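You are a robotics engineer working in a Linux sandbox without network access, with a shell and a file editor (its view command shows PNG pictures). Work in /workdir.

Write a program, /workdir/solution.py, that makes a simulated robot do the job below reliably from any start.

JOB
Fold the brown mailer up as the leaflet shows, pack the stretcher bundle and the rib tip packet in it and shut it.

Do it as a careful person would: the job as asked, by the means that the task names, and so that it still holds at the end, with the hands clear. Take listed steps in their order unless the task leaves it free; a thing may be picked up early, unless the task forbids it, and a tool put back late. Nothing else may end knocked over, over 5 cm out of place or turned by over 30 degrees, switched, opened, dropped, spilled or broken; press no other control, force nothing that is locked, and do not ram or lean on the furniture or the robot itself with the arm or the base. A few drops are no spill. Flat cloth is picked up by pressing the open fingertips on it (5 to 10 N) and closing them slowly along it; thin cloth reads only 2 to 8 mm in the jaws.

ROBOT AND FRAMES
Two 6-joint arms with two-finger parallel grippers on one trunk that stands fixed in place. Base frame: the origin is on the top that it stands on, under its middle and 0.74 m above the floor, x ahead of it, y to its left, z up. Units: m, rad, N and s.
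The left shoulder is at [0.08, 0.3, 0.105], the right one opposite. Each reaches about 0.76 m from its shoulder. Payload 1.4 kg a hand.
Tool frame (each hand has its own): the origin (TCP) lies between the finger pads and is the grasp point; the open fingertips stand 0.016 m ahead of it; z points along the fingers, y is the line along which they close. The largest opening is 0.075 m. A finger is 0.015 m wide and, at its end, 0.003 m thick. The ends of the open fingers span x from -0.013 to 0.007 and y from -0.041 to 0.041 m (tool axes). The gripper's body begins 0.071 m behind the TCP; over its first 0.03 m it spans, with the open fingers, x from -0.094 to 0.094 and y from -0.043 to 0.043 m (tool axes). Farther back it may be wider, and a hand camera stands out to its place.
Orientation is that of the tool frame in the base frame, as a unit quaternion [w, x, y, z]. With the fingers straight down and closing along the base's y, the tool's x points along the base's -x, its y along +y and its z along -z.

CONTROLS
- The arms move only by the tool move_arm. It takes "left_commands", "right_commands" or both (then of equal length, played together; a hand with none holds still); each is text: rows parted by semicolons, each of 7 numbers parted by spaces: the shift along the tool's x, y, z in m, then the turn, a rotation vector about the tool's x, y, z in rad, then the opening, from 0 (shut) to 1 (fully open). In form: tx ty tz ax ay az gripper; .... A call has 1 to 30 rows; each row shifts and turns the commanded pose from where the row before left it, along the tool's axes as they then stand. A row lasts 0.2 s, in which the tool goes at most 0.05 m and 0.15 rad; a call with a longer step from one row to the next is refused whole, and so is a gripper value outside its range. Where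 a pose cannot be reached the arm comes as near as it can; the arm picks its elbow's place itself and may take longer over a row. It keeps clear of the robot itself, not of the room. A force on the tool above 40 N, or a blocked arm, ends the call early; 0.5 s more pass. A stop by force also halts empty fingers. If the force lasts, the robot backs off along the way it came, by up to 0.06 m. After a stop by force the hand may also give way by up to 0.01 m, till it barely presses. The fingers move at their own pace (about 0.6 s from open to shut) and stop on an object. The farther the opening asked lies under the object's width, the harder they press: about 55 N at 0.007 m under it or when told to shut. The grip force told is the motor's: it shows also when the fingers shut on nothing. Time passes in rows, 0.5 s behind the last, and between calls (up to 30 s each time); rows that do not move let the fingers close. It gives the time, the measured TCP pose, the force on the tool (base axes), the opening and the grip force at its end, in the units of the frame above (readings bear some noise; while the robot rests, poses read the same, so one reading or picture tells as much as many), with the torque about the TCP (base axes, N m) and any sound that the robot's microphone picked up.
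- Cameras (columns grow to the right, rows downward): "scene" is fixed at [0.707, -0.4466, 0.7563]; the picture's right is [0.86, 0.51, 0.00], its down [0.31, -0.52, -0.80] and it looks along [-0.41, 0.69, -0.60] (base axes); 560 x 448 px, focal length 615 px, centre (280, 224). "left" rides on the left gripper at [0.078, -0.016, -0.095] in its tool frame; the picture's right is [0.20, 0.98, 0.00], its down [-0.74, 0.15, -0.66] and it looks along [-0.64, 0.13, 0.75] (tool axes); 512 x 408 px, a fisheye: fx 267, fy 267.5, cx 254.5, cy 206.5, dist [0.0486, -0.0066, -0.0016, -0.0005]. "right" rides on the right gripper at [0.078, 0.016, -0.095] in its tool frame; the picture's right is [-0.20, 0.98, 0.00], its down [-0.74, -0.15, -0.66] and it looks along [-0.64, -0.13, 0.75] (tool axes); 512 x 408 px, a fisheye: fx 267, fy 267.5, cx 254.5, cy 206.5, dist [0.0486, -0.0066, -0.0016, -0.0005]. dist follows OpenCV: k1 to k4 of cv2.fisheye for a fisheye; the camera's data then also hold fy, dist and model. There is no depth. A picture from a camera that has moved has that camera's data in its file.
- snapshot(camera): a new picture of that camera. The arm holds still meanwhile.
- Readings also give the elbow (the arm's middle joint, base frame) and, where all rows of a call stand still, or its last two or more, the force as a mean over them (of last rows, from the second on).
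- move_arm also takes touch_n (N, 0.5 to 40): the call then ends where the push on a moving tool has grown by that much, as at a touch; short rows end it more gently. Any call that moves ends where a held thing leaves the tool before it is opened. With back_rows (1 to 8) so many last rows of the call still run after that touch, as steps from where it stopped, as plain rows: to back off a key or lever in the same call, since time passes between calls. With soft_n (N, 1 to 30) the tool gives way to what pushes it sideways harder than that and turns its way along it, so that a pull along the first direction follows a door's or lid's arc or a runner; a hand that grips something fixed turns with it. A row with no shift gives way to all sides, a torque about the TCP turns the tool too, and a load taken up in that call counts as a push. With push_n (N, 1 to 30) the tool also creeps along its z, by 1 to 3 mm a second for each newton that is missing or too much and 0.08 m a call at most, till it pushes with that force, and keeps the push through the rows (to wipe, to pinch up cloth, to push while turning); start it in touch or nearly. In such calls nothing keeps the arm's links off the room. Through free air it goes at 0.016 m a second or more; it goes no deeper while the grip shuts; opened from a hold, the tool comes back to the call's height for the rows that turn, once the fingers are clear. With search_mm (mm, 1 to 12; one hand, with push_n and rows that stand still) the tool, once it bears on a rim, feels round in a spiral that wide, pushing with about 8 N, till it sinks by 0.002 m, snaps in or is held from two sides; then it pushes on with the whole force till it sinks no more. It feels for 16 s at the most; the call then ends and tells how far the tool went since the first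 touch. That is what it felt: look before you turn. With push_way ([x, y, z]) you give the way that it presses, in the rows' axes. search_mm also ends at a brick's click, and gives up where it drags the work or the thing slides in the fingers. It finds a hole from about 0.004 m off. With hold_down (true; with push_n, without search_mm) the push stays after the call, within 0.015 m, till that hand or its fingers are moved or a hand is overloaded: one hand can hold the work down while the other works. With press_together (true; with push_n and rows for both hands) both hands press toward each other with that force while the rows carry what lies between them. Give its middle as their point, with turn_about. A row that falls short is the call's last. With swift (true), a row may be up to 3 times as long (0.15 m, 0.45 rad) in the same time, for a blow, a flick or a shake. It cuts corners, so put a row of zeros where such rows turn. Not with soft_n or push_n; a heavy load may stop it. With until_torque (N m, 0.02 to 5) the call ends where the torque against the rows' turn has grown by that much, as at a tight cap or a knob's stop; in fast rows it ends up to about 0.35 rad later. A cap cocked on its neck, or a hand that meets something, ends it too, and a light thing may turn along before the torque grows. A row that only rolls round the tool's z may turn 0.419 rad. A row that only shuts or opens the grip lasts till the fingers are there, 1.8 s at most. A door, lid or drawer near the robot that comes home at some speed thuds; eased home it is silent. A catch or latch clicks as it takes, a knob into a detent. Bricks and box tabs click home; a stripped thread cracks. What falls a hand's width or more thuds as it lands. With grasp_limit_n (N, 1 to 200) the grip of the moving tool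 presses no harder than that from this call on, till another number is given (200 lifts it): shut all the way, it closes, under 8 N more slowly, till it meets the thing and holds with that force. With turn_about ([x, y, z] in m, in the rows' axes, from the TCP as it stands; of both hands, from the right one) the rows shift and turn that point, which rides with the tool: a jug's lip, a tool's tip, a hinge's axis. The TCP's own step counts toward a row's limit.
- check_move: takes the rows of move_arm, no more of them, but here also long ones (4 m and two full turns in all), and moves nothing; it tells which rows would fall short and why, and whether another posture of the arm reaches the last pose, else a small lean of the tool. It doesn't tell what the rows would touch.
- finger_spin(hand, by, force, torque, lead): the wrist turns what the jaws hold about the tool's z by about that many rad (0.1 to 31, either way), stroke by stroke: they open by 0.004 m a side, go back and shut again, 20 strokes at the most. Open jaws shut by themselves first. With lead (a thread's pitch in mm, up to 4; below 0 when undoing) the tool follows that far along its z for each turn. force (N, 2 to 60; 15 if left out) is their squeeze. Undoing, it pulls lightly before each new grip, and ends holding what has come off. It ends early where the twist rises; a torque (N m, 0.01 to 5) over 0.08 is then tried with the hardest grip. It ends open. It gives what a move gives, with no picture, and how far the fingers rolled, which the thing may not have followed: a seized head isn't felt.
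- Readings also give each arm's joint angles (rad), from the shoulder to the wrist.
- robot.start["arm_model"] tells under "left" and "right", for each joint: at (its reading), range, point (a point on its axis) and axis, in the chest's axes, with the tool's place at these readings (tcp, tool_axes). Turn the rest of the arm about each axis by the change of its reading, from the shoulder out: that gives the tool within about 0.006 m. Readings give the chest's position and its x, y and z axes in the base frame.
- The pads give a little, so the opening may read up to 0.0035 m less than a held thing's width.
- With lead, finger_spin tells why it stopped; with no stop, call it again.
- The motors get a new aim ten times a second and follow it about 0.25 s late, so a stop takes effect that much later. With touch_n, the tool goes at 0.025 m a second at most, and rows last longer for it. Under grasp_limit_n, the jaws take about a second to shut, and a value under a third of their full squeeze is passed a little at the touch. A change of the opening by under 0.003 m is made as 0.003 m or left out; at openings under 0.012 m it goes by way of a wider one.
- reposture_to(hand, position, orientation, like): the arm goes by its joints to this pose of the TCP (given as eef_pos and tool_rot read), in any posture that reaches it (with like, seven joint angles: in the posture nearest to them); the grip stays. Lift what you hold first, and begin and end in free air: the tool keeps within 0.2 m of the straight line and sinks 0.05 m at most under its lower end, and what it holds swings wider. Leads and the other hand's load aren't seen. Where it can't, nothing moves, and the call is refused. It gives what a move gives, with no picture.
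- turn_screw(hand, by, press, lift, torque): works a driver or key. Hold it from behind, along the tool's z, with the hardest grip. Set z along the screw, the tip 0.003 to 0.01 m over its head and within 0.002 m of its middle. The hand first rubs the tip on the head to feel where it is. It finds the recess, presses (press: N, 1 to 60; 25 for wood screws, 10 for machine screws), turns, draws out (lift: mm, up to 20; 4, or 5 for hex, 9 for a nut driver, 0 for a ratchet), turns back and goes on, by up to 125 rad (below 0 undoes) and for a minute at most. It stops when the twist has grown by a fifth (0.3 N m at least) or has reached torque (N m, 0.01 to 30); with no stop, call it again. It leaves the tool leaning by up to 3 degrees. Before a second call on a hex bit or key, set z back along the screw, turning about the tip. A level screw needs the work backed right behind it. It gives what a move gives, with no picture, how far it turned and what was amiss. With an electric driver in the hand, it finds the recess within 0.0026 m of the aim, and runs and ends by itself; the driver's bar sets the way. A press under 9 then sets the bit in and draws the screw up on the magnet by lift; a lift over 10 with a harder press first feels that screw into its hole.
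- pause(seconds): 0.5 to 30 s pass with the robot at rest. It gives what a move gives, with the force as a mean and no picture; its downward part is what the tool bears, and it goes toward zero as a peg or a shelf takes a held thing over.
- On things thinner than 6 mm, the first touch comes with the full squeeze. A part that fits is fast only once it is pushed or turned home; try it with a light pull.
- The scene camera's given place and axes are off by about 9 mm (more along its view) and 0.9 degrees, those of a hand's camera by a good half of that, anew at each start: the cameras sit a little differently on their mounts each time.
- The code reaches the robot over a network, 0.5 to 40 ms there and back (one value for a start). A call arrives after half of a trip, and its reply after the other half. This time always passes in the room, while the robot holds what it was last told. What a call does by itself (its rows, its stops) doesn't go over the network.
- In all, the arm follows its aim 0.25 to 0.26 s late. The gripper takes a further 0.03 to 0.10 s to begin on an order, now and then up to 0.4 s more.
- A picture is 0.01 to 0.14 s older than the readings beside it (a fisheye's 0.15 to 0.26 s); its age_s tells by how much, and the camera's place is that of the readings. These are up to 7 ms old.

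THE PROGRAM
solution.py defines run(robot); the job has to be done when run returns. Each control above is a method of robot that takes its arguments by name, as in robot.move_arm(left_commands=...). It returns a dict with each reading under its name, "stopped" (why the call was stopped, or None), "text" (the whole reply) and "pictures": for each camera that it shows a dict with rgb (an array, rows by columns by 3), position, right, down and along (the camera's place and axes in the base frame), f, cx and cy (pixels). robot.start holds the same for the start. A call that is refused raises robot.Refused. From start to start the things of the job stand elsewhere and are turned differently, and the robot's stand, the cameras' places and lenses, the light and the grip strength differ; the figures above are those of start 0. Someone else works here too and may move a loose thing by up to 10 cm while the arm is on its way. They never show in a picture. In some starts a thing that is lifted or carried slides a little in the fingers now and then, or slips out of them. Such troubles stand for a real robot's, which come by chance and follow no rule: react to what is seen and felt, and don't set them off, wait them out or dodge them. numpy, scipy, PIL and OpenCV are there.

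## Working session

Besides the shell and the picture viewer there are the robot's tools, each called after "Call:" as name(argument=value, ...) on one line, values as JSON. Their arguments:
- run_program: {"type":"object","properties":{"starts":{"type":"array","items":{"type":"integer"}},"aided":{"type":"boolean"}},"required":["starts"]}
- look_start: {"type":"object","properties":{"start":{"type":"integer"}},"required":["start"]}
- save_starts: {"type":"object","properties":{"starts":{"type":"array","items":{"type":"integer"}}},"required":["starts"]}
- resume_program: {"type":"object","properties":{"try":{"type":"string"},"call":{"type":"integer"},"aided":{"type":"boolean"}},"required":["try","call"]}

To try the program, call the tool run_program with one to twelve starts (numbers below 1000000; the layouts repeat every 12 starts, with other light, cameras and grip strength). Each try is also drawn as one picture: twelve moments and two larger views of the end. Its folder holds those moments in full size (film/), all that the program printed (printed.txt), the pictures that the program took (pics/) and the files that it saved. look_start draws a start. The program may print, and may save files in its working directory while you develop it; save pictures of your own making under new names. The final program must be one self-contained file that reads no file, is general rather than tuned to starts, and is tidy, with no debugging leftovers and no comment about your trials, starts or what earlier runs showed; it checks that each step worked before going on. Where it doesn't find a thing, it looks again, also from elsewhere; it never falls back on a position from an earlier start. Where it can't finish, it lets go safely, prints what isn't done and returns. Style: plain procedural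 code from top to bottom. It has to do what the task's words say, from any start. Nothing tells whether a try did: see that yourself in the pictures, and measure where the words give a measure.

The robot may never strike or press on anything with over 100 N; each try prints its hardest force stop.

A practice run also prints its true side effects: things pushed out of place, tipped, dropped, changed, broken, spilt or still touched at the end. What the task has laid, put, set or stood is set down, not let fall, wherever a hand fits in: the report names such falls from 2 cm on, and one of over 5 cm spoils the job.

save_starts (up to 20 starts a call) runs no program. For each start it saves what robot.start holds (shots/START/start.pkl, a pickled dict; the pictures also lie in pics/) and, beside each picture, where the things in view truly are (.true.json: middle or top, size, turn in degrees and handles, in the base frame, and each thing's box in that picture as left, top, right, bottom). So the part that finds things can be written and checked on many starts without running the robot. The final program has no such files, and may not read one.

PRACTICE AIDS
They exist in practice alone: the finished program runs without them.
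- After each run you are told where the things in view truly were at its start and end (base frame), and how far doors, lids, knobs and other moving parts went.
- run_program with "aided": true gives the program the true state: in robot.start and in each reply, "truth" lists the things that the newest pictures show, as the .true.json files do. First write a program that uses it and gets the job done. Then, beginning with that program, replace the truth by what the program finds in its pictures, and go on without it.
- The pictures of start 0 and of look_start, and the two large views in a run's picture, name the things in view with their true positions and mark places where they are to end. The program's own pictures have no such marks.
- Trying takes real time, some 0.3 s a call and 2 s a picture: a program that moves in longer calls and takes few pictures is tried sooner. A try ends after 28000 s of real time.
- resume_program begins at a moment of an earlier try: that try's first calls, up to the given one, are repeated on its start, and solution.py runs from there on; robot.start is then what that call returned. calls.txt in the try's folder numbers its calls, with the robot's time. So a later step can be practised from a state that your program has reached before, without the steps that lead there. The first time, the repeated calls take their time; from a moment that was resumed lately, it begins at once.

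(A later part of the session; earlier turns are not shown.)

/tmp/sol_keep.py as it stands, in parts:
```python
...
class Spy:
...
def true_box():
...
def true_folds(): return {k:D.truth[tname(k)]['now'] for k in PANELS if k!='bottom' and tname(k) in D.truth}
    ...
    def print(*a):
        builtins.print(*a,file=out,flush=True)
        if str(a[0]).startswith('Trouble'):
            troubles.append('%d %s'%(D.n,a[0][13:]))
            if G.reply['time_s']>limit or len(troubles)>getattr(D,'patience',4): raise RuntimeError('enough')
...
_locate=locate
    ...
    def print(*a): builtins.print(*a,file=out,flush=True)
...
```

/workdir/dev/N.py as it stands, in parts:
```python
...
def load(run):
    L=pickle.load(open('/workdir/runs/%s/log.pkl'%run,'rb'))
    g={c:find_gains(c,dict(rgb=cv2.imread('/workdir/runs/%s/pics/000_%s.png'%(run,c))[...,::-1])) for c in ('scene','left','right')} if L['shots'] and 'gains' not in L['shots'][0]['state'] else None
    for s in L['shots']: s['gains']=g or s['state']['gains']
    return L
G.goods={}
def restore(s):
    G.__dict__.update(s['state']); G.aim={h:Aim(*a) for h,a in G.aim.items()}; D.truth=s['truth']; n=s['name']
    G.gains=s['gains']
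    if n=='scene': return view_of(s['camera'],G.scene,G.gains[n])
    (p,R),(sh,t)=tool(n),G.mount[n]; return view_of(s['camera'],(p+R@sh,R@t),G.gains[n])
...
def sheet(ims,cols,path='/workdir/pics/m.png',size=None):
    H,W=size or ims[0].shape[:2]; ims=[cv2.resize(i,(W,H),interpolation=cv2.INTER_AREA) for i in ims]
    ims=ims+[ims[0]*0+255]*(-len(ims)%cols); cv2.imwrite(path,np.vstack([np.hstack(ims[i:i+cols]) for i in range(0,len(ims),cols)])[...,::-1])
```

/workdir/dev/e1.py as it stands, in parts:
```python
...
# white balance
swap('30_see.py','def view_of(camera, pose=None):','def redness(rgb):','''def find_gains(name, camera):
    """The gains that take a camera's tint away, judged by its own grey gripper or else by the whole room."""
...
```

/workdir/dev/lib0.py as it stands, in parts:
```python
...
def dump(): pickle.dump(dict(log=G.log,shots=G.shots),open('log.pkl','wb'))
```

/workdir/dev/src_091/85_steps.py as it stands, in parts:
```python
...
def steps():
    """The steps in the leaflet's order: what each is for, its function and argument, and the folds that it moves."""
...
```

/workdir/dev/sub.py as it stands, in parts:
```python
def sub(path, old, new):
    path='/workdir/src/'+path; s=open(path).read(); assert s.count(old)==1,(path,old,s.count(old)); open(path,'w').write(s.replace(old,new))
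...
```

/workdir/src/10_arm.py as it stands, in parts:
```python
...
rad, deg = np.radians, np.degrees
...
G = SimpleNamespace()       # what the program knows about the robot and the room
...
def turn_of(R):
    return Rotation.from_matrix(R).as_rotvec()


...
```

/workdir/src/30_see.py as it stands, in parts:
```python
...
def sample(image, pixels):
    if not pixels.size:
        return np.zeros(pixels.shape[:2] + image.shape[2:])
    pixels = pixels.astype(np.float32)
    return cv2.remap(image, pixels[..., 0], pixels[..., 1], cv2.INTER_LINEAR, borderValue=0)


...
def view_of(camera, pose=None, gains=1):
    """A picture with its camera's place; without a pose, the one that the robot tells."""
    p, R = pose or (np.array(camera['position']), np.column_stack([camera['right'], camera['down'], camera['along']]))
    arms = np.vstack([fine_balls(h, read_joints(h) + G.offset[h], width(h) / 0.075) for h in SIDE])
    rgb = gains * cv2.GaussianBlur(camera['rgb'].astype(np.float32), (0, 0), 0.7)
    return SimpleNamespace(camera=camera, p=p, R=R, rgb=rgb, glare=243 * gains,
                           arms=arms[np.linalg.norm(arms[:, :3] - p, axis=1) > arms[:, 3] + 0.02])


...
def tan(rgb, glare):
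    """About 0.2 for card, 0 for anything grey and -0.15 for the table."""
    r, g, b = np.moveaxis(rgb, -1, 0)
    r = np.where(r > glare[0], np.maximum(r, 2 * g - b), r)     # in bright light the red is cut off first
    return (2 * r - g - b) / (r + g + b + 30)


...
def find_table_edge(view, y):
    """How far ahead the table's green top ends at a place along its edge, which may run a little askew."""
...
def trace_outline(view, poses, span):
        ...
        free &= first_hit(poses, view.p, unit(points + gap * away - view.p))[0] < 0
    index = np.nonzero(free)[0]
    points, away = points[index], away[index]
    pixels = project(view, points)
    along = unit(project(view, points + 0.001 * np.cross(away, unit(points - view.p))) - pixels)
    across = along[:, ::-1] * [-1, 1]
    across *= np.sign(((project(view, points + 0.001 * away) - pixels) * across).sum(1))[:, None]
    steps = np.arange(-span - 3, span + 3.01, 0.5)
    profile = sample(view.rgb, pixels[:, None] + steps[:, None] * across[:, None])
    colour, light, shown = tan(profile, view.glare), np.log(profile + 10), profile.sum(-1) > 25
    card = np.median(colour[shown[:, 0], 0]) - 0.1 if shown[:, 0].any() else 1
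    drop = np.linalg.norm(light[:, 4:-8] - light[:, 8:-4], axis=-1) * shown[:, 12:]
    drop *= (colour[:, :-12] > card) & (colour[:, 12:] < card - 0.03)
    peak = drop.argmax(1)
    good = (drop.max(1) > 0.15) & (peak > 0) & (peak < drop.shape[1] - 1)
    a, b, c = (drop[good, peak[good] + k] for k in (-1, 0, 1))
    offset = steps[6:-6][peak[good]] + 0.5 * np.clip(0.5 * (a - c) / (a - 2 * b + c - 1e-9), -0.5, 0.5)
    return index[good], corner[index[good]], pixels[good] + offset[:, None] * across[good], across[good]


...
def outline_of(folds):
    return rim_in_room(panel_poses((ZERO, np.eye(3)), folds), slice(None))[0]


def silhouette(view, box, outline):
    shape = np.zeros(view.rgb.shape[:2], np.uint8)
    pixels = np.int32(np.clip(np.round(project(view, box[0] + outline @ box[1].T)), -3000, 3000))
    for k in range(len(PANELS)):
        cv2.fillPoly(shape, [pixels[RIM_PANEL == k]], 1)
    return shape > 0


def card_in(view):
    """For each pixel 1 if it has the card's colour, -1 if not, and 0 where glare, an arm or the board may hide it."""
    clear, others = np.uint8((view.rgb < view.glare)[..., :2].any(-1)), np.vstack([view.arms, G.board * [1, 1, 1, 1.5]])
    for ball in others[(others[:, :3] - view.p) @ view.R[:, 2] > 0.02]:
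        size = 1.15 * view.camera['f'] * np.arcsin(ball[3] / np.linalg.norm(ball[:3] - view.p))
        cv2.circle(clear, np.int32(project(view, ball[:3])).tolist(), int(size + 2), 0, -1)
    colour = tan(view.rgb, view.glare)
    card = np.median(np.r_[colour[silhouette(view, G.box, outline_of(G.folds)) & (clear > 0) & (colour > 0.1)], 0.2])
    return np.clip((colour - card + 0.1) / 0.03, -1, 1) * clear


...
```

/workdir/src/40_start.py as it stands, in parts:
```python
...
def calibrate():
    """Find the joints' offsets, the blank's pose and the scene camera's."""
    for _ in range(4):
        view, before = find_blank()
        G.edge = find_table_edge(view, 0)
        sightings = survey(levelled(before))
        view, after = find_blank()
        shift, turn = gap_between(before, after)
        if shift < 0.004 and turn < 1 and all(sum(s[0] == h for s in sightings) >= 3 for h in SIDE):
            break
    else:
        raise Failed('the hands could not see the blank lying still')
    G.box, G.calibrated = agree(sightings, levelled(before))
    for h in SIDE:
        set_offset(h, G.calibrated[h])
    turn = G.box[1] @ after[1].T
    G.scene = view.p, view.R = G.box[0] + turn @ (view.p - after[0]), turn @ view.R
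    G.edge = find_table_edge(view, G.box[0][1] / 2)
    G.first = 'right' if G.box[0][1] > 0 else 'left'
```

```bash
cd /workdir/dev && rm -rf src_095 && cp -r ../src src_095 && cat sub.py && python3 - <<'E'
from sub import *
sub('30_see.py',"""    return SimpleNamespace(camera=camera, p=p, R=R, rgb=rgb, glare=243 * gains,
""","""    return SimpleNamespace(camera=camera, p=p, R=R, rgb=rgb, glare=243 * gains,
                           wood=np.zeros(rgb.shape[:2], np.float32) if 'dist' in camera else G.wood,
""")
sub('30_see.py',"""    profile = sample(view.rgb, pixels[:, None] + steps[:, None] * across[:, None])
    colour, light, shown""","""    profile, wood = (sample(image, pixels[:, None] + steps[:, None] * across[:, None]) for image in (view.rgb, view.wood))
    colour, light, shown""")
sub('30_see.py',"""    drop *= (colour[:, :-12] > card) & (colour[:, 12:] < card - 0.03)
""","""    drop *= (colour[:, :-12] > card) & (colour[:, 12:] < card - 0.03) & (wood[:, :-12] < 0.5)
""")
E
cat > c30.py <<'E'
# scene fits of logged runs, redone with the present source: python3 c30.py TAG RUNGLOB...
import sys,os,multiprocessing
from N import *
import N
def wood_of(run,L):
    s=[s for s in L['shots'] if s['name']=='scene' and s['state']['scene'] is None][-1]
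    later=[s for s in L['shots'] if s['state']['scene'] is not None][0]
    G.wood=np.zeros((448,560),np.float32)
    v=restore(s); v.p,v.R=later['state']['scene']
    st0=pickle.load(open(sorted(glob.glob('/workdir/runs/%s/s*.pkl'%run),key=lambda f:int(f.split('/s')[-1][:-4]))[0],'rb'))
    G.box=st0['box']
    return find_wood(v) if 'find_wood' in globals() and not os.environ.get('NOWOOD') else G.wood, v
def job(run):
    L=load(run); out=[]
    w,_=wood_of(run,L)
    for s in L['shots']:
        if s['name']!='scene' or not s['obs'] or not s['truth']: continue
        restore(s); G.wood=w
        G.robot=SimpleNamespace(snapshot=lambda camera:dict(pictures={camera:s['camera']}))
        f=N._locate(*s['obs']); c,B=true_box(); F=true_folds()
        out.append((run,s['n'],s['tag'],None if not f else (f.support,f.traced,1000*(G.box[0]-c),deg(turn_of(G.box[1]@B.T))[2],{n:G.folds[n]-F[n] for n in s['obs'][1] if n in F})))
    return out
if __name__=='__main__':
    runs=[r.split('/')[-1] for g in sys.argv[2:] for r in sorted(glob.glob('/workdir/runs/'+g))]
    with multiprocessing.Pool(2) as p: res=sum(p.map(job,runs,1),[])
    pickle.dump(res,open('/tmp/c30_%s.pkl'%sys.argv[1],'wb'))
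E
grep -n "board" ../src/*.py | head -20
```

```text
def sub(path, old, new):
    path='/workdir/src/'+path; s=open(path).read(); assert s.count(old)==1,(path,old,s.count(old)); open(path,'w').write(s.replace(old,new))
def swap(path, start, end, new):
    path='/workdir/src/'+path; s=open(path).read(); a=s.index(start); b=s.index(end,a) if end else len(s); open(path,'w').write(s[:a]+new+s[b:])
../src/20_box.py:102:    """Balls that cover the mailer, the board and the goods that still lie on it."""
../src/20_box.py:103:    found = [G.board, mailer_balls()] if G.box else [G.board]
../src/30_see.py:248:    """For each pixel 1 if it has the card's colour, -1 if not, and 0 where glare, an arm or the board may hide it."""
../src/30_see.py:249:    clear, others = np.uint8((view.rgb < view.glare)[..., :2].any(-1)), np.vstack([view.arms, G.board * [1, 1, 1, 1.5]])
../src/40_start.py:22:    G.holder, G.carried, G.board = None, None, np.zeros((1, 4))
../src/50_walls.py:18:    """How much more room than they need points of the mailer have beside the board and, if high up, the robot."""
../src/50_walls.py:21:    return min(np.interp(cdist(points, G.board[:, :3]).min(), (0, 0.012, 0.02), (-0.03, -0.002, 0)),
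../src/50_walls.py:37:            gaps += [room(h, aim) - 0.012, gap(fine_balls(h, ik(h, aim.p, aim.R), 0.3), G.board) - 0.006]
../src/50_walls.py:114:    """Slide the blank as far toward a goal as the hands' reach and the board allow."""
../src/70_goods.py:70:    """Find the goods, and by them their board."""
../src/70_goods.py:75:    G.board = np.array([(*(p + side * np.cross(Z, along) + BOARD / 2 * Z), BOARD / 2)
../src/70_goods.py:137:    hands = np.vstack([picking(*best_grip(name, G.board - V(0, 0, 1, 0))[:3]) for name in G.goods])
```

```bash
cd /workdir/dev && python3 - <<'E'
from sub import *
sub('30_see.py',"""def card_in(view):
""","""def find_wood(view):
    \"\"\"Where a picture shows the card's colour beside the mailer, as on the table's rim: edges there are not its own.\"\"\"
    mailer = cv2.dilate(np.uint8(silhouette(view, G.box, outline_of(G.folds))), np.ones((5, 5)))
    return np.float32((tan(view.rgb, view.glare) > 0.09) & (mailer == 0))


def card_in(view):
""")
sub('40_start.py',"""    G.edge = find_table_edge(view, G.box[0][1] / 2)
""","""    G.edge, G.wood = find_table_edge(view, G.box[0][1] / 2), find_wood(view)
""")
sub('40_start.py',"""    G.holder, G.carried, G.board = None, None, np.zeros((1, 4))
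""","""    G.holder, G.carried, G.board, G.wood = None, None, np.zeros((1, 4)), np.zeros((1, 1), np.float32)
""")
sub('30_see.py',"""                           wood=np.zeros(rgb.shape[:2], np.float32) if 'dist' in camera else G.wood,
""","""                           wood=G.wood * ('dist' not in camera),
""")
E
sed -i 's/^G.goods={}/G.goods={}; G.wood=np.zeros((1,1),np.float32)/' N.py
cat > c31.py <<'E'
from c30 import *
ims=[]
for run in sys.argv[1:]:
    L=load(run); w,v=wood_of(run,L); im=v.camera['rgb'].copy(); im[w>0]=(im[w>0]*0.4+np.array([150,0,150])).astype(np.uint8); ims.append(im)
sheet(ims,3)
E
python3 c31.py 095_start97 095_start120 095_start122 095_start126 095_start65 095_start70
```

```text
(no output)
```

View /workdir/pics/m.png

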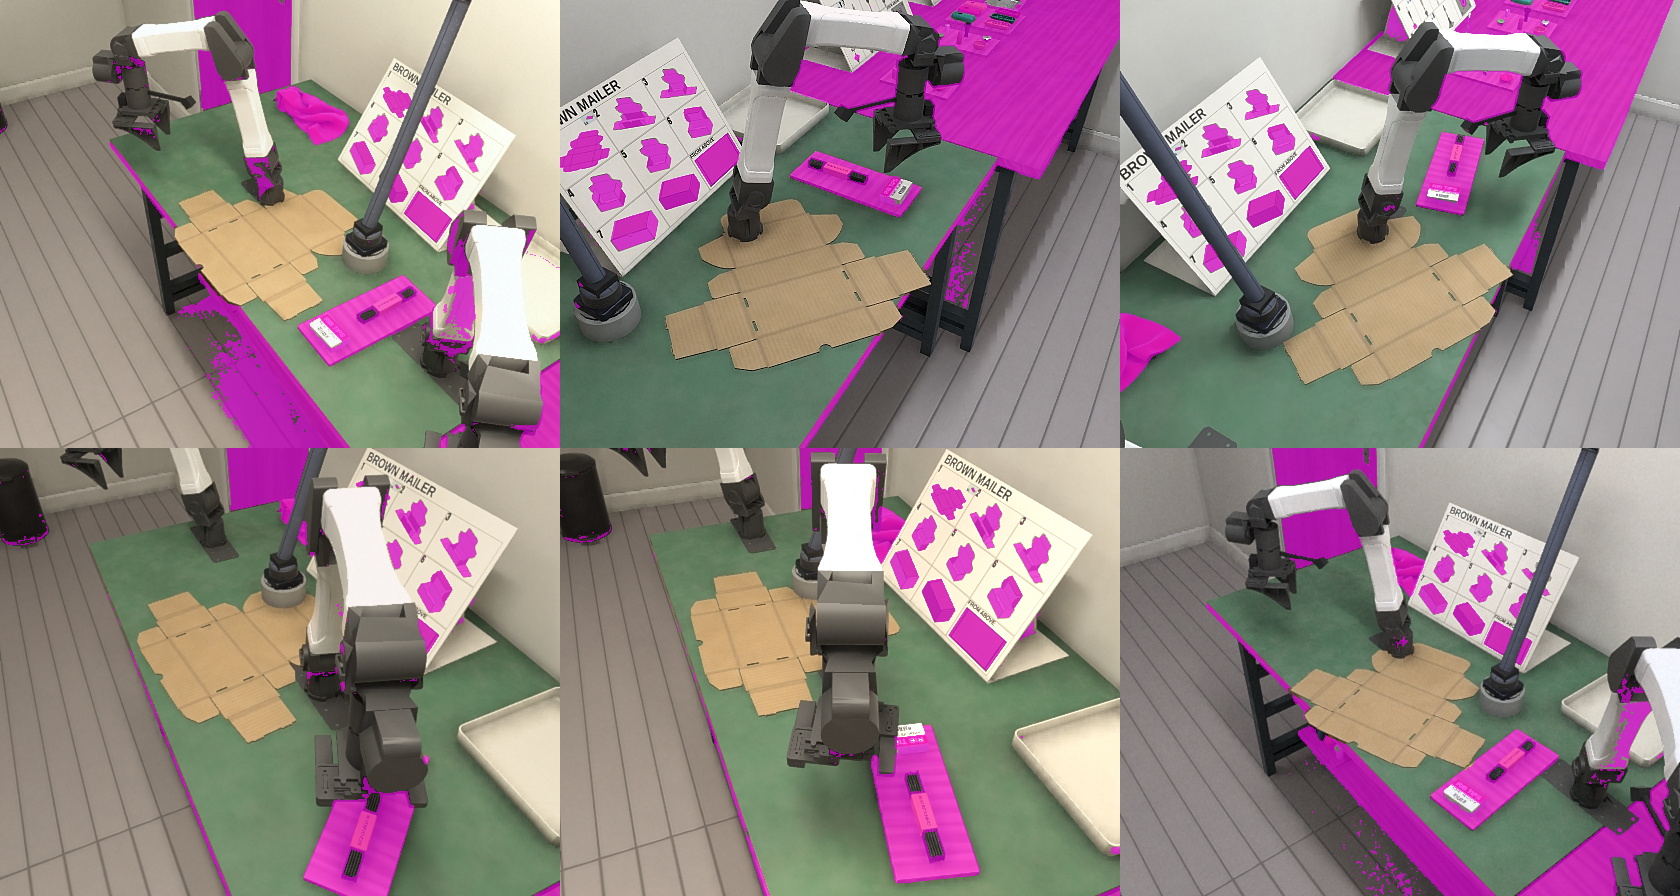

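```bash
cd /workdir/dev && cat > c32.py <<'E'
import sys,pickle,numpy as np
R={t:{(r[0],r[1]):r for r in pickle.load(open('/tmp/c30_%s.pkl'%t,'rb'))} for t in sys.argv[1:]}
keys=[k for k in R[sys.argv[1]] if all(k in R[t] for t in R)]
def bad(r): return r[3] is None or np.abs(r[3][2]).max()>8 or abs(r[3][3])>3 or any(abs(v)>15 for n,v in r[3][4].items() if n!='tuck' or r[2]!='the lid')
for t in R:
    e=np.array([np.linalg.norm(R[t][k][3][2][:2]) for k in keys if R[t][k][3]])
    print(t,len(keys),'none',sum(R[t][k][3] is None for k in keys),'bad',sum(bad(R[t][k]) for k in keys),'pcts',np.percentile(e,[50,90,97,99,100]).round(1))
def show(r): return 'None' if r[3] is None else '%d/%d %s %.1f %s'%(r[3][0],r[3][1],r[3][2].round().astype(int),r[3][3],{n:round(v) for n,v in r[3][4].items() if abs(v)>10})
for k in keys:
    if len(set(bad(R[t][k]) for t in R))>1 or all(bad(R[t][k]) and R[t][k][3] and np.abs(R[t][k][3][2]).max()>13 for t in R): print(k,R[sys.argv[1]][k][2],' || '.join(show(R[t][k]) for t in R))
E
time NOWOOD=1 python3 c30.py old '095_start97' '095_start133' '095_start70' '095_start65' && python3 c30.py wood '095_start97' '095_start133' '095_start70' '095_start65' && python3 c32.py old wood
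```

```text
old 157 none 0 bad 17 pcts [ 2.5  6.1 20.5 25.1 25.8]
wood 157 none 0 bad 5 pcts [ 2.4  5.5  8.  14.  34.3]
('095_start97', 302) the second good 260/342 [10  4  0] -1.8 {} || 226/283 [6 4 0] -1.2 {}
('095_start97', 308) the tuck flap 189/271 [12  3  0] -1.4 {} || 156/213 [8 3 0] -1.1 {}
('095_start97', 312) the tuck flap 247/331 [12  5  0] -2.0 {} || 225/283 [7 4 0] -1.4 {}
('095_start97', 331) the tuck flap 304/388 [11  3  0] -1.7 {} || 244/316 [6 2 0] -0.1 {}
('095_start97', 365) the lid 229/292 [24  4  0] -0.7 {} || 232/253 [-1  2  0] -0.7 {}
('095_start97', 369) the lid 284/363 [25  4  0] -1.3 {} || 293/335 [1 2 0] -0.2 {}
('095_start97', 372) the lid 251/331 [25  4  0] -1.1 {} || 210/271 [18  4  0] 1.9 {}
('095_start97', 381) the lid 126/177 [19  1  0] -1.3 {'tuck': 27} || 53/87 [34 -1  0] -7.6 {'lid': 11, 'tuck': 27}
('095_start97', 398) the lid 232/304 [23  3  0] -0.5 {'lid': 21} || 196/217 [2 3 0] -0.0 {}
('095_start97', 401) the lid 241/319 [22  3  0] -0.7 {'lid': 20} || 218/232 [1 3 0] -0.2 {}
('095_start133', 194) the right ears 146/219 [10  3  0] -4.0 {} || 182/225 [-1  2  0] -0.5 {}
('095_start133', 208) the right ears 147/250 [19  1  0] -8.1 {} || 207/234 [0 1 0] 0.4 {}
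('095_start133', 210) the right flap 142/257 [14  1  0] -5.3 {} || 203/232 [0 1 0] -0.4 {}
('095_start133', 219) the right flap 230/291 [6 0 0] -3.4 {} || 240/277 [ 6 -3  0] -2.7 {}
real	1m11.283s
user	2m18.763s
sys	0m0.916s
```

```bash
cd /workdir/dev && time NOWOOD=1 python3 c30.py old '095_*' '091_*' && python3 c30.py wood '095_*' '091_*' && python3 c32.py old wood
```

```text
multiprocessing.pool.RemoteTraceback: 
"""
Traceback (most recent call last):
  File "/workdir/dev/c30.py", line 15, in job
    w,_=wood_of(run,L)
        ~~~~~~~^^^^^^^
  File "/workdir/dev/c30.py", line 7, in wood_of
    later=[s for s in L['shots'] if s['state']['scene'] is not None][0]
          ~~~~~~~~~~~~~~~~~~~~~~~~~~~~~~~~~~~~~~~~~~~~~~~~~~~~~~~~~~^^^
IndexError: list index out of range
"""

The above exception was the direct cause of the following exception:

Traceback (most recent call last):
  File "/workdir/dev/c30.py", line 25, in <module>
    with multiprocessing.Pool(2) as p: res=sum(p.map(job,runs,1),[])
                                               ~~~~~^^^^^^^^^^^^
IndexError: list index out of range

real	6m50.143s
user	13m14.790s
sys	0m3.033s
```

```bash
cd /workdir/dev && sed -i "s/    L=load(run); out=\[\]/    L=load(run); out=[]\n    if not any(s['state']['scene'] is not None for s in L['shots']): return []/" c30.py && (NOWOOD=1 python3 c30.py old '095_*' '091_start1*' '091_start6*' '091_start8*'; python3 c30.py wood '095_*' '091_start1*' '091_start6*' '091_start8*'; python3 c32.py old wood) > /tmp/c32.txt 2>&1 &
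sleep 1; cd /workdir; cat src/10_arm.py
```

```text
"""Fold the mailer, pack the two goods in it and shut it."""
import itertools
import re
from collections import namedtuple
from types import SimpleNamespace

import cv2
import numpy as np
from scipy.optimize import least_squares
from scipy.spatial.distance import cdist
from scipy.spatial.transform import Rotation

rad, deg = np.radians, np.degrees
SIDE = {'left': 1, 'right': -1}
OTHER = {'left': 'right', 'right': 'left'}
X, Y, Z = np.eye(3)
ZERO = np.zeros(3)
G = SimpleNamespace()       # what the program knows about the robot and the room


class Failed(Exception):
    """A step did not work."""


# ---------------------------------------------------------------- geometry

def V(*values):
    return np.array(values, float)


def unit(v):
    return v / (np.linalg.norm(v, axis=-1, keepdims=True) + 1e-12)


def sind(a):
    return np.sin(rad(a))


def cosd(a):
    return np.cos(rad(a))


def Rx(a):
    c, s = np.cos(a), np.sin(a)
    return np.array([[1, 0, 0], [0, c, -s], [0, s, c]])


def Ry(a):
    c, s = np.cos(a), np.sin(a)
    return np.array([[c, 0, s], [0, 1, 0], [-s, 0, c]])


def Rz(a):
    c, s = np.cos(a), np.sin(a)
    return np.array([[c, -s, 0], [s, c, 0], [0, 0, 1]])


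def heading_of(R):
    return deg(np.arctan2(R[1, 0], R[0, 0]))


def turn_of(R):
    return Rotation.from_matrix(R).as_rotvec()


def turned(v):
    return Rotation.from_rotvec(v).as_matrix()


def frame(z, y):
    """Tool axes with the fingers along z, closing as nearly along y as they can."""
    z = unit(z)
    y = unit(y - z * (y @ z))
    return np.column_stack([np.cross(y, z), y, z])


def downward(heading, lean=0, toward=None):
    """Fingers down, the camera's side facing away from `heading`; the tips lean `toward` a heading (degrees)."""
    toward = heading if toward is None else toward
    return turned(rad(lean) * V(sind(toward), -cosd(toward), 0)) @ Rz(rad(heading)) @ Ry(np.pi)


# ---------------------------------------------------------------- the arms

JOINT_LOW = V(-2.583, -1.536, 0.48, -1.536, 0.035, -2.059)
JOINT_HIGH = V(3.019, 2.059, 3.054, 1.536, 3.107, 2.059)
STIFFNESS = V(80, 80, 80, 10, 11, 10)       # N m / rad
UPPER_ARM, FOREARM, WRIST, HAND = 0.264, V(-0.06, 0, 0.245), 0.074, V(0.044, 0, 0.1663)
TIP = V(0.002, 0, 0.015)                    # the shut fingers' end, in the tool frame


def foot(h):
    return V(0.06, 0.3 * SIDE[h], 0.105)


def links(h, q):
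    """Each joint's point and axis, and the tool's pose."""
    s = SIDE[h]
    R1 = Rz(-s * q[0])
    R2 = R1 @ Ry(q[1])
    R3 = R2 @ Ry(q[2])
    R4 = R3 @ Ry(q[3])
    R5 = R4 @ Rx(-s * (q[4] - np.pi / 2))
    R6 = R5 @ Rz(-s * q[5])
    p2 = foot(h) + 0.02 * R1[:, 0]
    p3 = p2 + UPPER_ARM * R2[:, 2]
    p4 = p3 + R3 @ FOREARM
    p5 = p4 + WRIST * R4[:, 2]
    axes = [-s * Z, R2[:, 1], R2[:, 1], R2[:, 1], -s * R4[:, 0], -s * R6[:, 2]]
    return np.array([foot(h), p2, p3, p4, p5, p5]), np.array(axes), p5 + R6 @ HAND, R6


def fk(h, q):
    return links(h, q)[2:]


def ik(h, p, R):
    """The joint angles for a tool pose."""
    s = SIDE[h]
    d = p - R @ HAND - foot(h)
    yaw = np.arctan2(d[1], d[0])
    M = Rz(-yaw) @ R
    pitch = np.arctan2(M[0, 2], M[2, 2]) % (2 * np.pi)
    M = Ry(-pitch) @ M
    side = np.arctan2(-M[1, 2], M[2, 2])
    M = Rx(-side) @ M
    r, z = np.hypot(d[0], d[1]) - 0.02 - WRIST * np.sin(pitch), d[2] - WRIST * np.cos(pitch)
    fore = np.linalg.norm(FOREARM)
    stretch = (r * r + z * z - UPPER_ARM ** 2 - fore ** 2) / (2 * UPPER_ARM * fore)
    bend = np.arccos(np.clip(stretch, -1, 1))
    q2 = np.arctan2(r, z) - np.arctan2(fore * np.sin(bend), UPPER_ARM + fore * np.cos(bend))
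    q3 = bend + np.arctan2(-FOREARM[0], FOREARM[2])
    return V(-s * yaw, q2, q3, pitch - q2 - q3, np.pi / 2 - s * side, -s * np.arctan2(M[1, 0], M[0, 0]))


def balls(h, q):
    """The arm as a set of balls: middle and radius."""
    points, axes, p, R = links(h, q)
    elbow, wrist = points[2], points[3]
    found = [[*(elbow + (wrist - elbow) * t), 0.05] for t in (0, 0.25, 0.5, 0.75)]
    found += [[*wrist, 0.042], [*(points[4] + 0.068 * SIDE[h] * axes[4]), 0.043]]
    for x, z, radius in ((-44, -170, 40), (-44, -125, 36), (-70, -85, 46), (-20, -85, 46), (84, -105, 22),
                         (35, -110, 15), (-25, -45, 32), (-3, -5, 18)):
        found.append([*(p + R @ V(x, 0, z) / 1000), radius / 1000])
    return np.array(found)


def margins(h, q):
    """How much room an arm has, in m: to its joints' limits, the trunk and both arms' feet."""
    body = balls(h, q)[4:]
    posts = np.array([(0, 0, 0.045), (*foot(h)[:2], 0.095), (*foot(OTHER[h])[:2], 0.05)])
    gaps = np.linalg.norm(body[:, None, :2] - posts[:, :2], axis=-1) - body[:, 3:] - posts[:, 2]
    gaps[0, 1] = 1          # the wrist can't get at its own foot
    return np.r_[(q - JOINT_LOW) / 4, (JOINT_HIGH - q) / 4, gaps.min(0)]


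def room(h, aim):
    return margins(h, orders(h, aim)).min()


def gap(a, b):
    """The least distance between two sets of balls."""
    return (cdist(a[:, :3], b[:, :3]) - a[:, 3:] - b[:, 3]).min()


def apart(left, right):
    """The gap between the two arms at their aims."""
    return gap(*(balls(h, ik(h, aim.p, aim.R)) for h, aim in zip(SIDE, (left, right))))


def read_pose(h):
    w, x, y, z = G.reply[h + '_tool_rot']
    return np.array(G.reply[h + '_eef_pos']), Rotation.from_quat([x, y, z, w]).as_matrix()


def read_joints(h):
    return ik(h, *read_pose(h))


def tool(h):
    """Where the tool truly is: the joints' readings are off by G.offset."""
    return fk(h, read_joints(h) + G.offset[h])


def width(h):
    return G.reply[h + '_width']


# A true tool pose, the opening (None: as it is), and the force and torque that the tool is to exert there.
Aim = namedtuple('Aim', 'p R grip force torque', defaults=(None, ZERO, ZERO))


def orders(h, aim):
    """The joint readings to ask for, such that the soft arm stands at the aim under its load."""
    q = ik(h, aim.p, aim.R)
    points, axes, _, _ = links(h, q)
    load = (axes * (np.cross(aim.p - points, aim.force) + aim.torque)).sum(1)
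    return q + load / STIFFNESS - G.offset[h]


def command_for(h, aim):
    """The pose to ask for, given way a little where the arm has no room for the aim."""
    q = orders(h, aim)
    p, R = fk(h, q)

    def errors(q):
        point, axes = fk(h, q)
        return np.r_[point - p, 0.1 * turn_of(axes @ R.T), 10 * np.minimum(0, margins(h, q) - 0.008)]

    return (p, R) if margins(h, q).min() > 0.008 else fk(h, least_squares(errors, q, max_nfev=30).x)


def set_offset(h, offset):
    """Take other joint offsets for an arm that stands in free air."""
    G.offset[h] = offset
    G.aim[h] = Aim(*fk(h, ik(h, *G.command[h]) + offset))


def between(a, b, t):
    def mix(u, v):
        return u + (v - u) * t
    return Aim(mix(a.p, b.p), a.R @ turned(t * turn_of(a.R.T @ b.R)), b.grip,
               mix(a.force, b.force), mix(a.torque, b.torque))


def rows_needed(a, b, step):
    """How many rows take pose a to pose b, at `step` m or 3 * `step` rad a row."""
    far = max(np.linalg.norm(b[0] - a[0]), np.linalg.norm(turn_of(a[1].T @ b[1])) / 3)
    return max(1, int(np.ceil(far / step)))


def row_text(start, end, grip):
    (p, R), (q, Q) = start, end
    return ' '.join('%.6f' % v for v in (*R.T @ (q - p), *turn_of(R.T @ Q), grip))


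def play(tracks, **options):
    """Send each hand's list of aims as rows."""
    plan = []
    now = dict(G.command)
    for number, aims in enumerate(zip(*tracks.values())):
        poses = {h: command_for(h, aim) for h, aim in zip(tracks, aims)}
        n = max(rows_needed(now[h], poses[h], 0.047) for h in tracks)
        plan += [(number, {h: between(Aim(*now[h]), Aim(*poses[h], aim.grip), (i + 1) / n) for h, aim in zip(tracks, aims)})
                 for i in range(n)]
        now.update(poses)
    while plan:
        part, plan, rows = plan[:30], plan[30:], {h: [] for h in tracks}
        for _, row in part:
            for h, aim in row.items():
                G.grip[h] = G.grip[h] if aim.grip is None else aim.grip
                rows[h].append(row_text(G.command[h], aim[:2], G.grip[h]))
                G.command[h] = aim[:2]
        G.reply = G.robot.move_arm(**{h + '_commands': ';'.join(rows[h]) for h in rows}, **options)
        G.heard += str(G.reply.get('heard', ''))
        stop = G.reply['stopped'] or ''
        trouble = stop or next((str(v) for k, v in G.reply.items() if 'reach' in k), None)
        if trouble:
            found, short = re.search(r'row (\d+)', trouble), re.search(r'short by ([\d.]+) m and ([\d.]+) rad', trouble)
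            number, row = part[min(int(found[1]), len(part)) - 1 if found else -1]
            # A stop takes the arms' pressure off: their commands are then their readings.
            slack = [h for h in SIDE if h in tracks or stop and np.linalg.norm(G.reply[h + '_contact_force']) < 2]
            G.command.update({h: read_pose(h) for h in slack})
            if short and float(short[1]) < 0.001:
                G.command.update({h: (row[h].p, G.command[h][1]) for h in tracks})
            push = max(np.linalg.norm(aims[number].force) for aims in tracks.values())
            if short and float(short[1]) < 0.025 and float(short[2]) < 0.2 or stop and push > (3 if 'blocked' in stop else 15):
                number += 1         # near enough, or pressing as it should
            elif 'left the tool' not in stop:
                G.aim.update({h: Aim(*tool(h)) for h in slack})
                raise Failed('a move ended early: %s' % trouble)
            count = min(len(aims[number:]) for aims in tracks.values())
            play({h: tracks[h][number:] if h in tracks else [G.aim[h]] * max(1, count)
                  for h in slack if count or h not in tracks}, **options)
            break
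    for h in tracks:
        G.aim[h] = tracks[h][-1]._replace(grip=None)


def move(step=0.04, options={}, **ways):
    """Take one hand or both along straight lines through their aims (equally many for both)."""
    tracks = {h: [] for h in ways}
    last = dict(G.aim)
    for aims in zip(*ways.values()):
        n = max(rows_needed(last[h], aim, step) for h, aim in zip(ways, aims))
        for h, aim in zip(ways, aims):
            tracks[h] += [between(last[h], aim, (i + 1) / n) for i in range(n)]
            last[h] = aim
    play(tracks, **options)


def go(h, *aims, step=0.04, **options):
    move(step, options, **{h: aims})


def follow(h, aims, enough=None, limit=7.0):
    """Go through aims on the mailer, pushing harder where this soft arm, or the one that holds it, gives way.

    Ends as soon as the tool's pose is `enough`, and tells whether it came so far."""
    held, extra = tool(OTHER[h])[0], ZERO
    for aim in aims:
        go(h, aim._replace(force=aim.force + extra), step=0.01)
        st('follow %s' % extra.round(1), h)
        p, R = tool(h)
        p = p - (tool(OTHER[h])[0] - held)
        if enough and enough(p, R):
            return True
        points, axes, _, _ = links(h, ik(h, aim.p, aim.R))
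        levers = np.cross(axes, aim.p - points)
        extra = extra + 0.8 * np.linalg.solve(levers.T / STIFFNESS @ levers, aim.p - p)
        extra *= limit / max(limit, np.linalg.norm(extra))
    return False


FINGER_BALLS = np.array([(1, 1, 11, 6), (-3, 2, 0, 10), (-10, 4, -17, 16), (-8, 9, -40, 16), (-36, 9, -42, 18),
                         (-8, 11, -62, 16), (-42, 11, -62, 16), (-76, 11, -60, 19)]) / 1000
BODY_BALLS = np.array([(x, y, -86, 23) for x in (-76, -43, -10) for y in (-24, 24)] + [(84, 16, -105, 21), (84, -16, -105, 21),
                      (55, 0, -108, 16), (25, 0, -112, 14), (-44, 0, -125, 34), (-44, 0, -165, 36)]) / 1000


def fine_balls(h, q, opening, load=0.0):
    """The arm as smaller balls; what it holds stands out by `load` on either side."""
    fingers = FINGER_BALLS + opening * V(0, 0.0375, 0, 0)
    held = np.linspace((-load, 0, 0.01, 0.02), (load, 0, 0.01, 0.02), 7 * (load > 0))
    hand, (p, R) = np.vstack([fingers, fingers * [1, -1, 1, 1], BODY_BALLS, held]), fk(h, q)
    return np.vstack([balls(h, q)[:6], np.column_stack([p + hand[:, :3] @ R.T, hand[:, 3]])])


def clearance(h, q, opening, obstacles, load=0.0):
    """How far an arm is from the table and from some balls."""
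    arm = fine_balls(h, q, opening, load)
    return min(gap(arm, obstacles), (arm[:, 2] - arm[:, 3] + (arm[:, 0] - arm[:, 3] > G.edge)).min())


def route(h, aim, load):
    """Joint angles on a way to an aim that stays clear of the mailer, the goods and the other arm.

    A load is carried above the table."""
    start, end, other = (ik(g, a.p, a.R) for g, a in ((h, G.aim[h]), (h, aim), (OTHER[h], G.aim[OTHER[h]])))
    obstacles = np.vstack([things_in_the_way(), balls(OTHER[h], other)])
    opening = G.grip[h] if aim.grip is None else aim.grip

    def free(q):
        p, R = fk(h, q)
        return V(clearance(h, q, opening, obstacles, load), room(h, Aim(p, R)), G.edge - p[0] if load else 1)

    def through(corners):
        corners = [start, *corners, end]
        return [q for a, b in zip(corners, corners[1:]) for q in np.linspace(a, b, 2 + int(np.abs(b - a).max() / 0.05))[1:]]

    def search(random):
        """Two corners are drawn by chance, at first ever farther from the straight way and then around the best ones."""
        best = -9, None
        for number, spread in enumerate((*np.linspace(0, 0.5, 300), *np.linspace(0.15, 0.02, 400))):
            noise = spread * (random.normal(size=6) + random.normal(size=(2, 6)) / 2) * V(0.5, 0.7, 0.7, 1, 0.6, 0.6)
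            shares = np.sort(random.uniform(0.1, 0.9, (2, 1)), 0)
            corners = noise + (start + (end - start) * shares if number < 300 else best[1])
            way, worst = through(corners), 9
            for k in random.permutation(len(way)):
                needed = np.minimum(*(spare + 0.05 * np.abs(way[k] - q).max() for spare, q in zip(ends, (start, end))))
                worst = min(worst, (free(way[k]) - np.minimum(needed, 0.025)).min())
                if worst < best[0]:
                    break
            best = max(best, (worst, corners), key=lambda found: found[0])
            if best[0] > -0.003:
                break
        return best

    ends, best = (free(start), free(end)), (-9, None)
    for seed in range(5):
        if best[0] < -0.011:
            best = max(best, search(np.random.default_rng(seed)), key=lambda found: found[0])
    if best[0] < -0.011: print('   tight route', h, round(1000 * best[0]), (1000 * np.array(ends)).round().tolist())  # dbg
    if load and best[0] < -0.022:
        raise Failed('the %s hand finds no free way for its load' % h)
    return through(best[1])[::-2][::-1]


def swing(h, aim, load=0.0):
    """Go through free air by the joints, which avoids their limits on the way."""
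    set_offset(h, G.calibrated[h])
    play({h: [Aim(*fk(h, q), aim.grip) for q in route(h, aim, load)]})


def set_grip(h, opening, **options):
    play({h: [G.aim[h]._replace(grip=opening)]}, **options)


def shifted(aim, by):
    return aim._replace(p=aim.p + by)


def backed(aim, distance):
    """The aim drawn back along its fingers."""
    return shifted(aim, -distance * aim.R[:, 2])


def anchor(h, aim):
    """Go to an aim in free air in a way that also tells exactly what the arm's command is."""
    p, R = command_for(h, aim)
    x, y, z, w = Rotation.from_matrix(R).as_quat().tolist()
    G.reply = G.robot.reposture_to(hand=h, position=p.tolist(), orientation=[w, x, y, z])
    G.command[h], G.aim[h] = (p, R), aim._replace(grip=None)


def for_hand(h, p, R):
    """Poses are written for the right hand; the left one takes their mirror image."""
    M = np.diag([1.0, -SIDE[h], 1.0])
    return M @ p, M @ R @ M


def out_of_the_way(h, angle):
    """The aim of an arm swung out to its own side by an angle."""
    return Aim(*for_hand(h, V(0.06 + 0.285 * cosd(angle), -0.3 - 0.285 * sind(angle), 0.13), downward(5 - angle)))


def parked(h):
    return out_of_the_way(h, G.parking[h])


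def park(h):
    swing(h, parked(h))
    if np.linalg.norm(G.command[h][0] - read_pose(h)[0]) > 0.007:
        anchor(h, parked(h))
```

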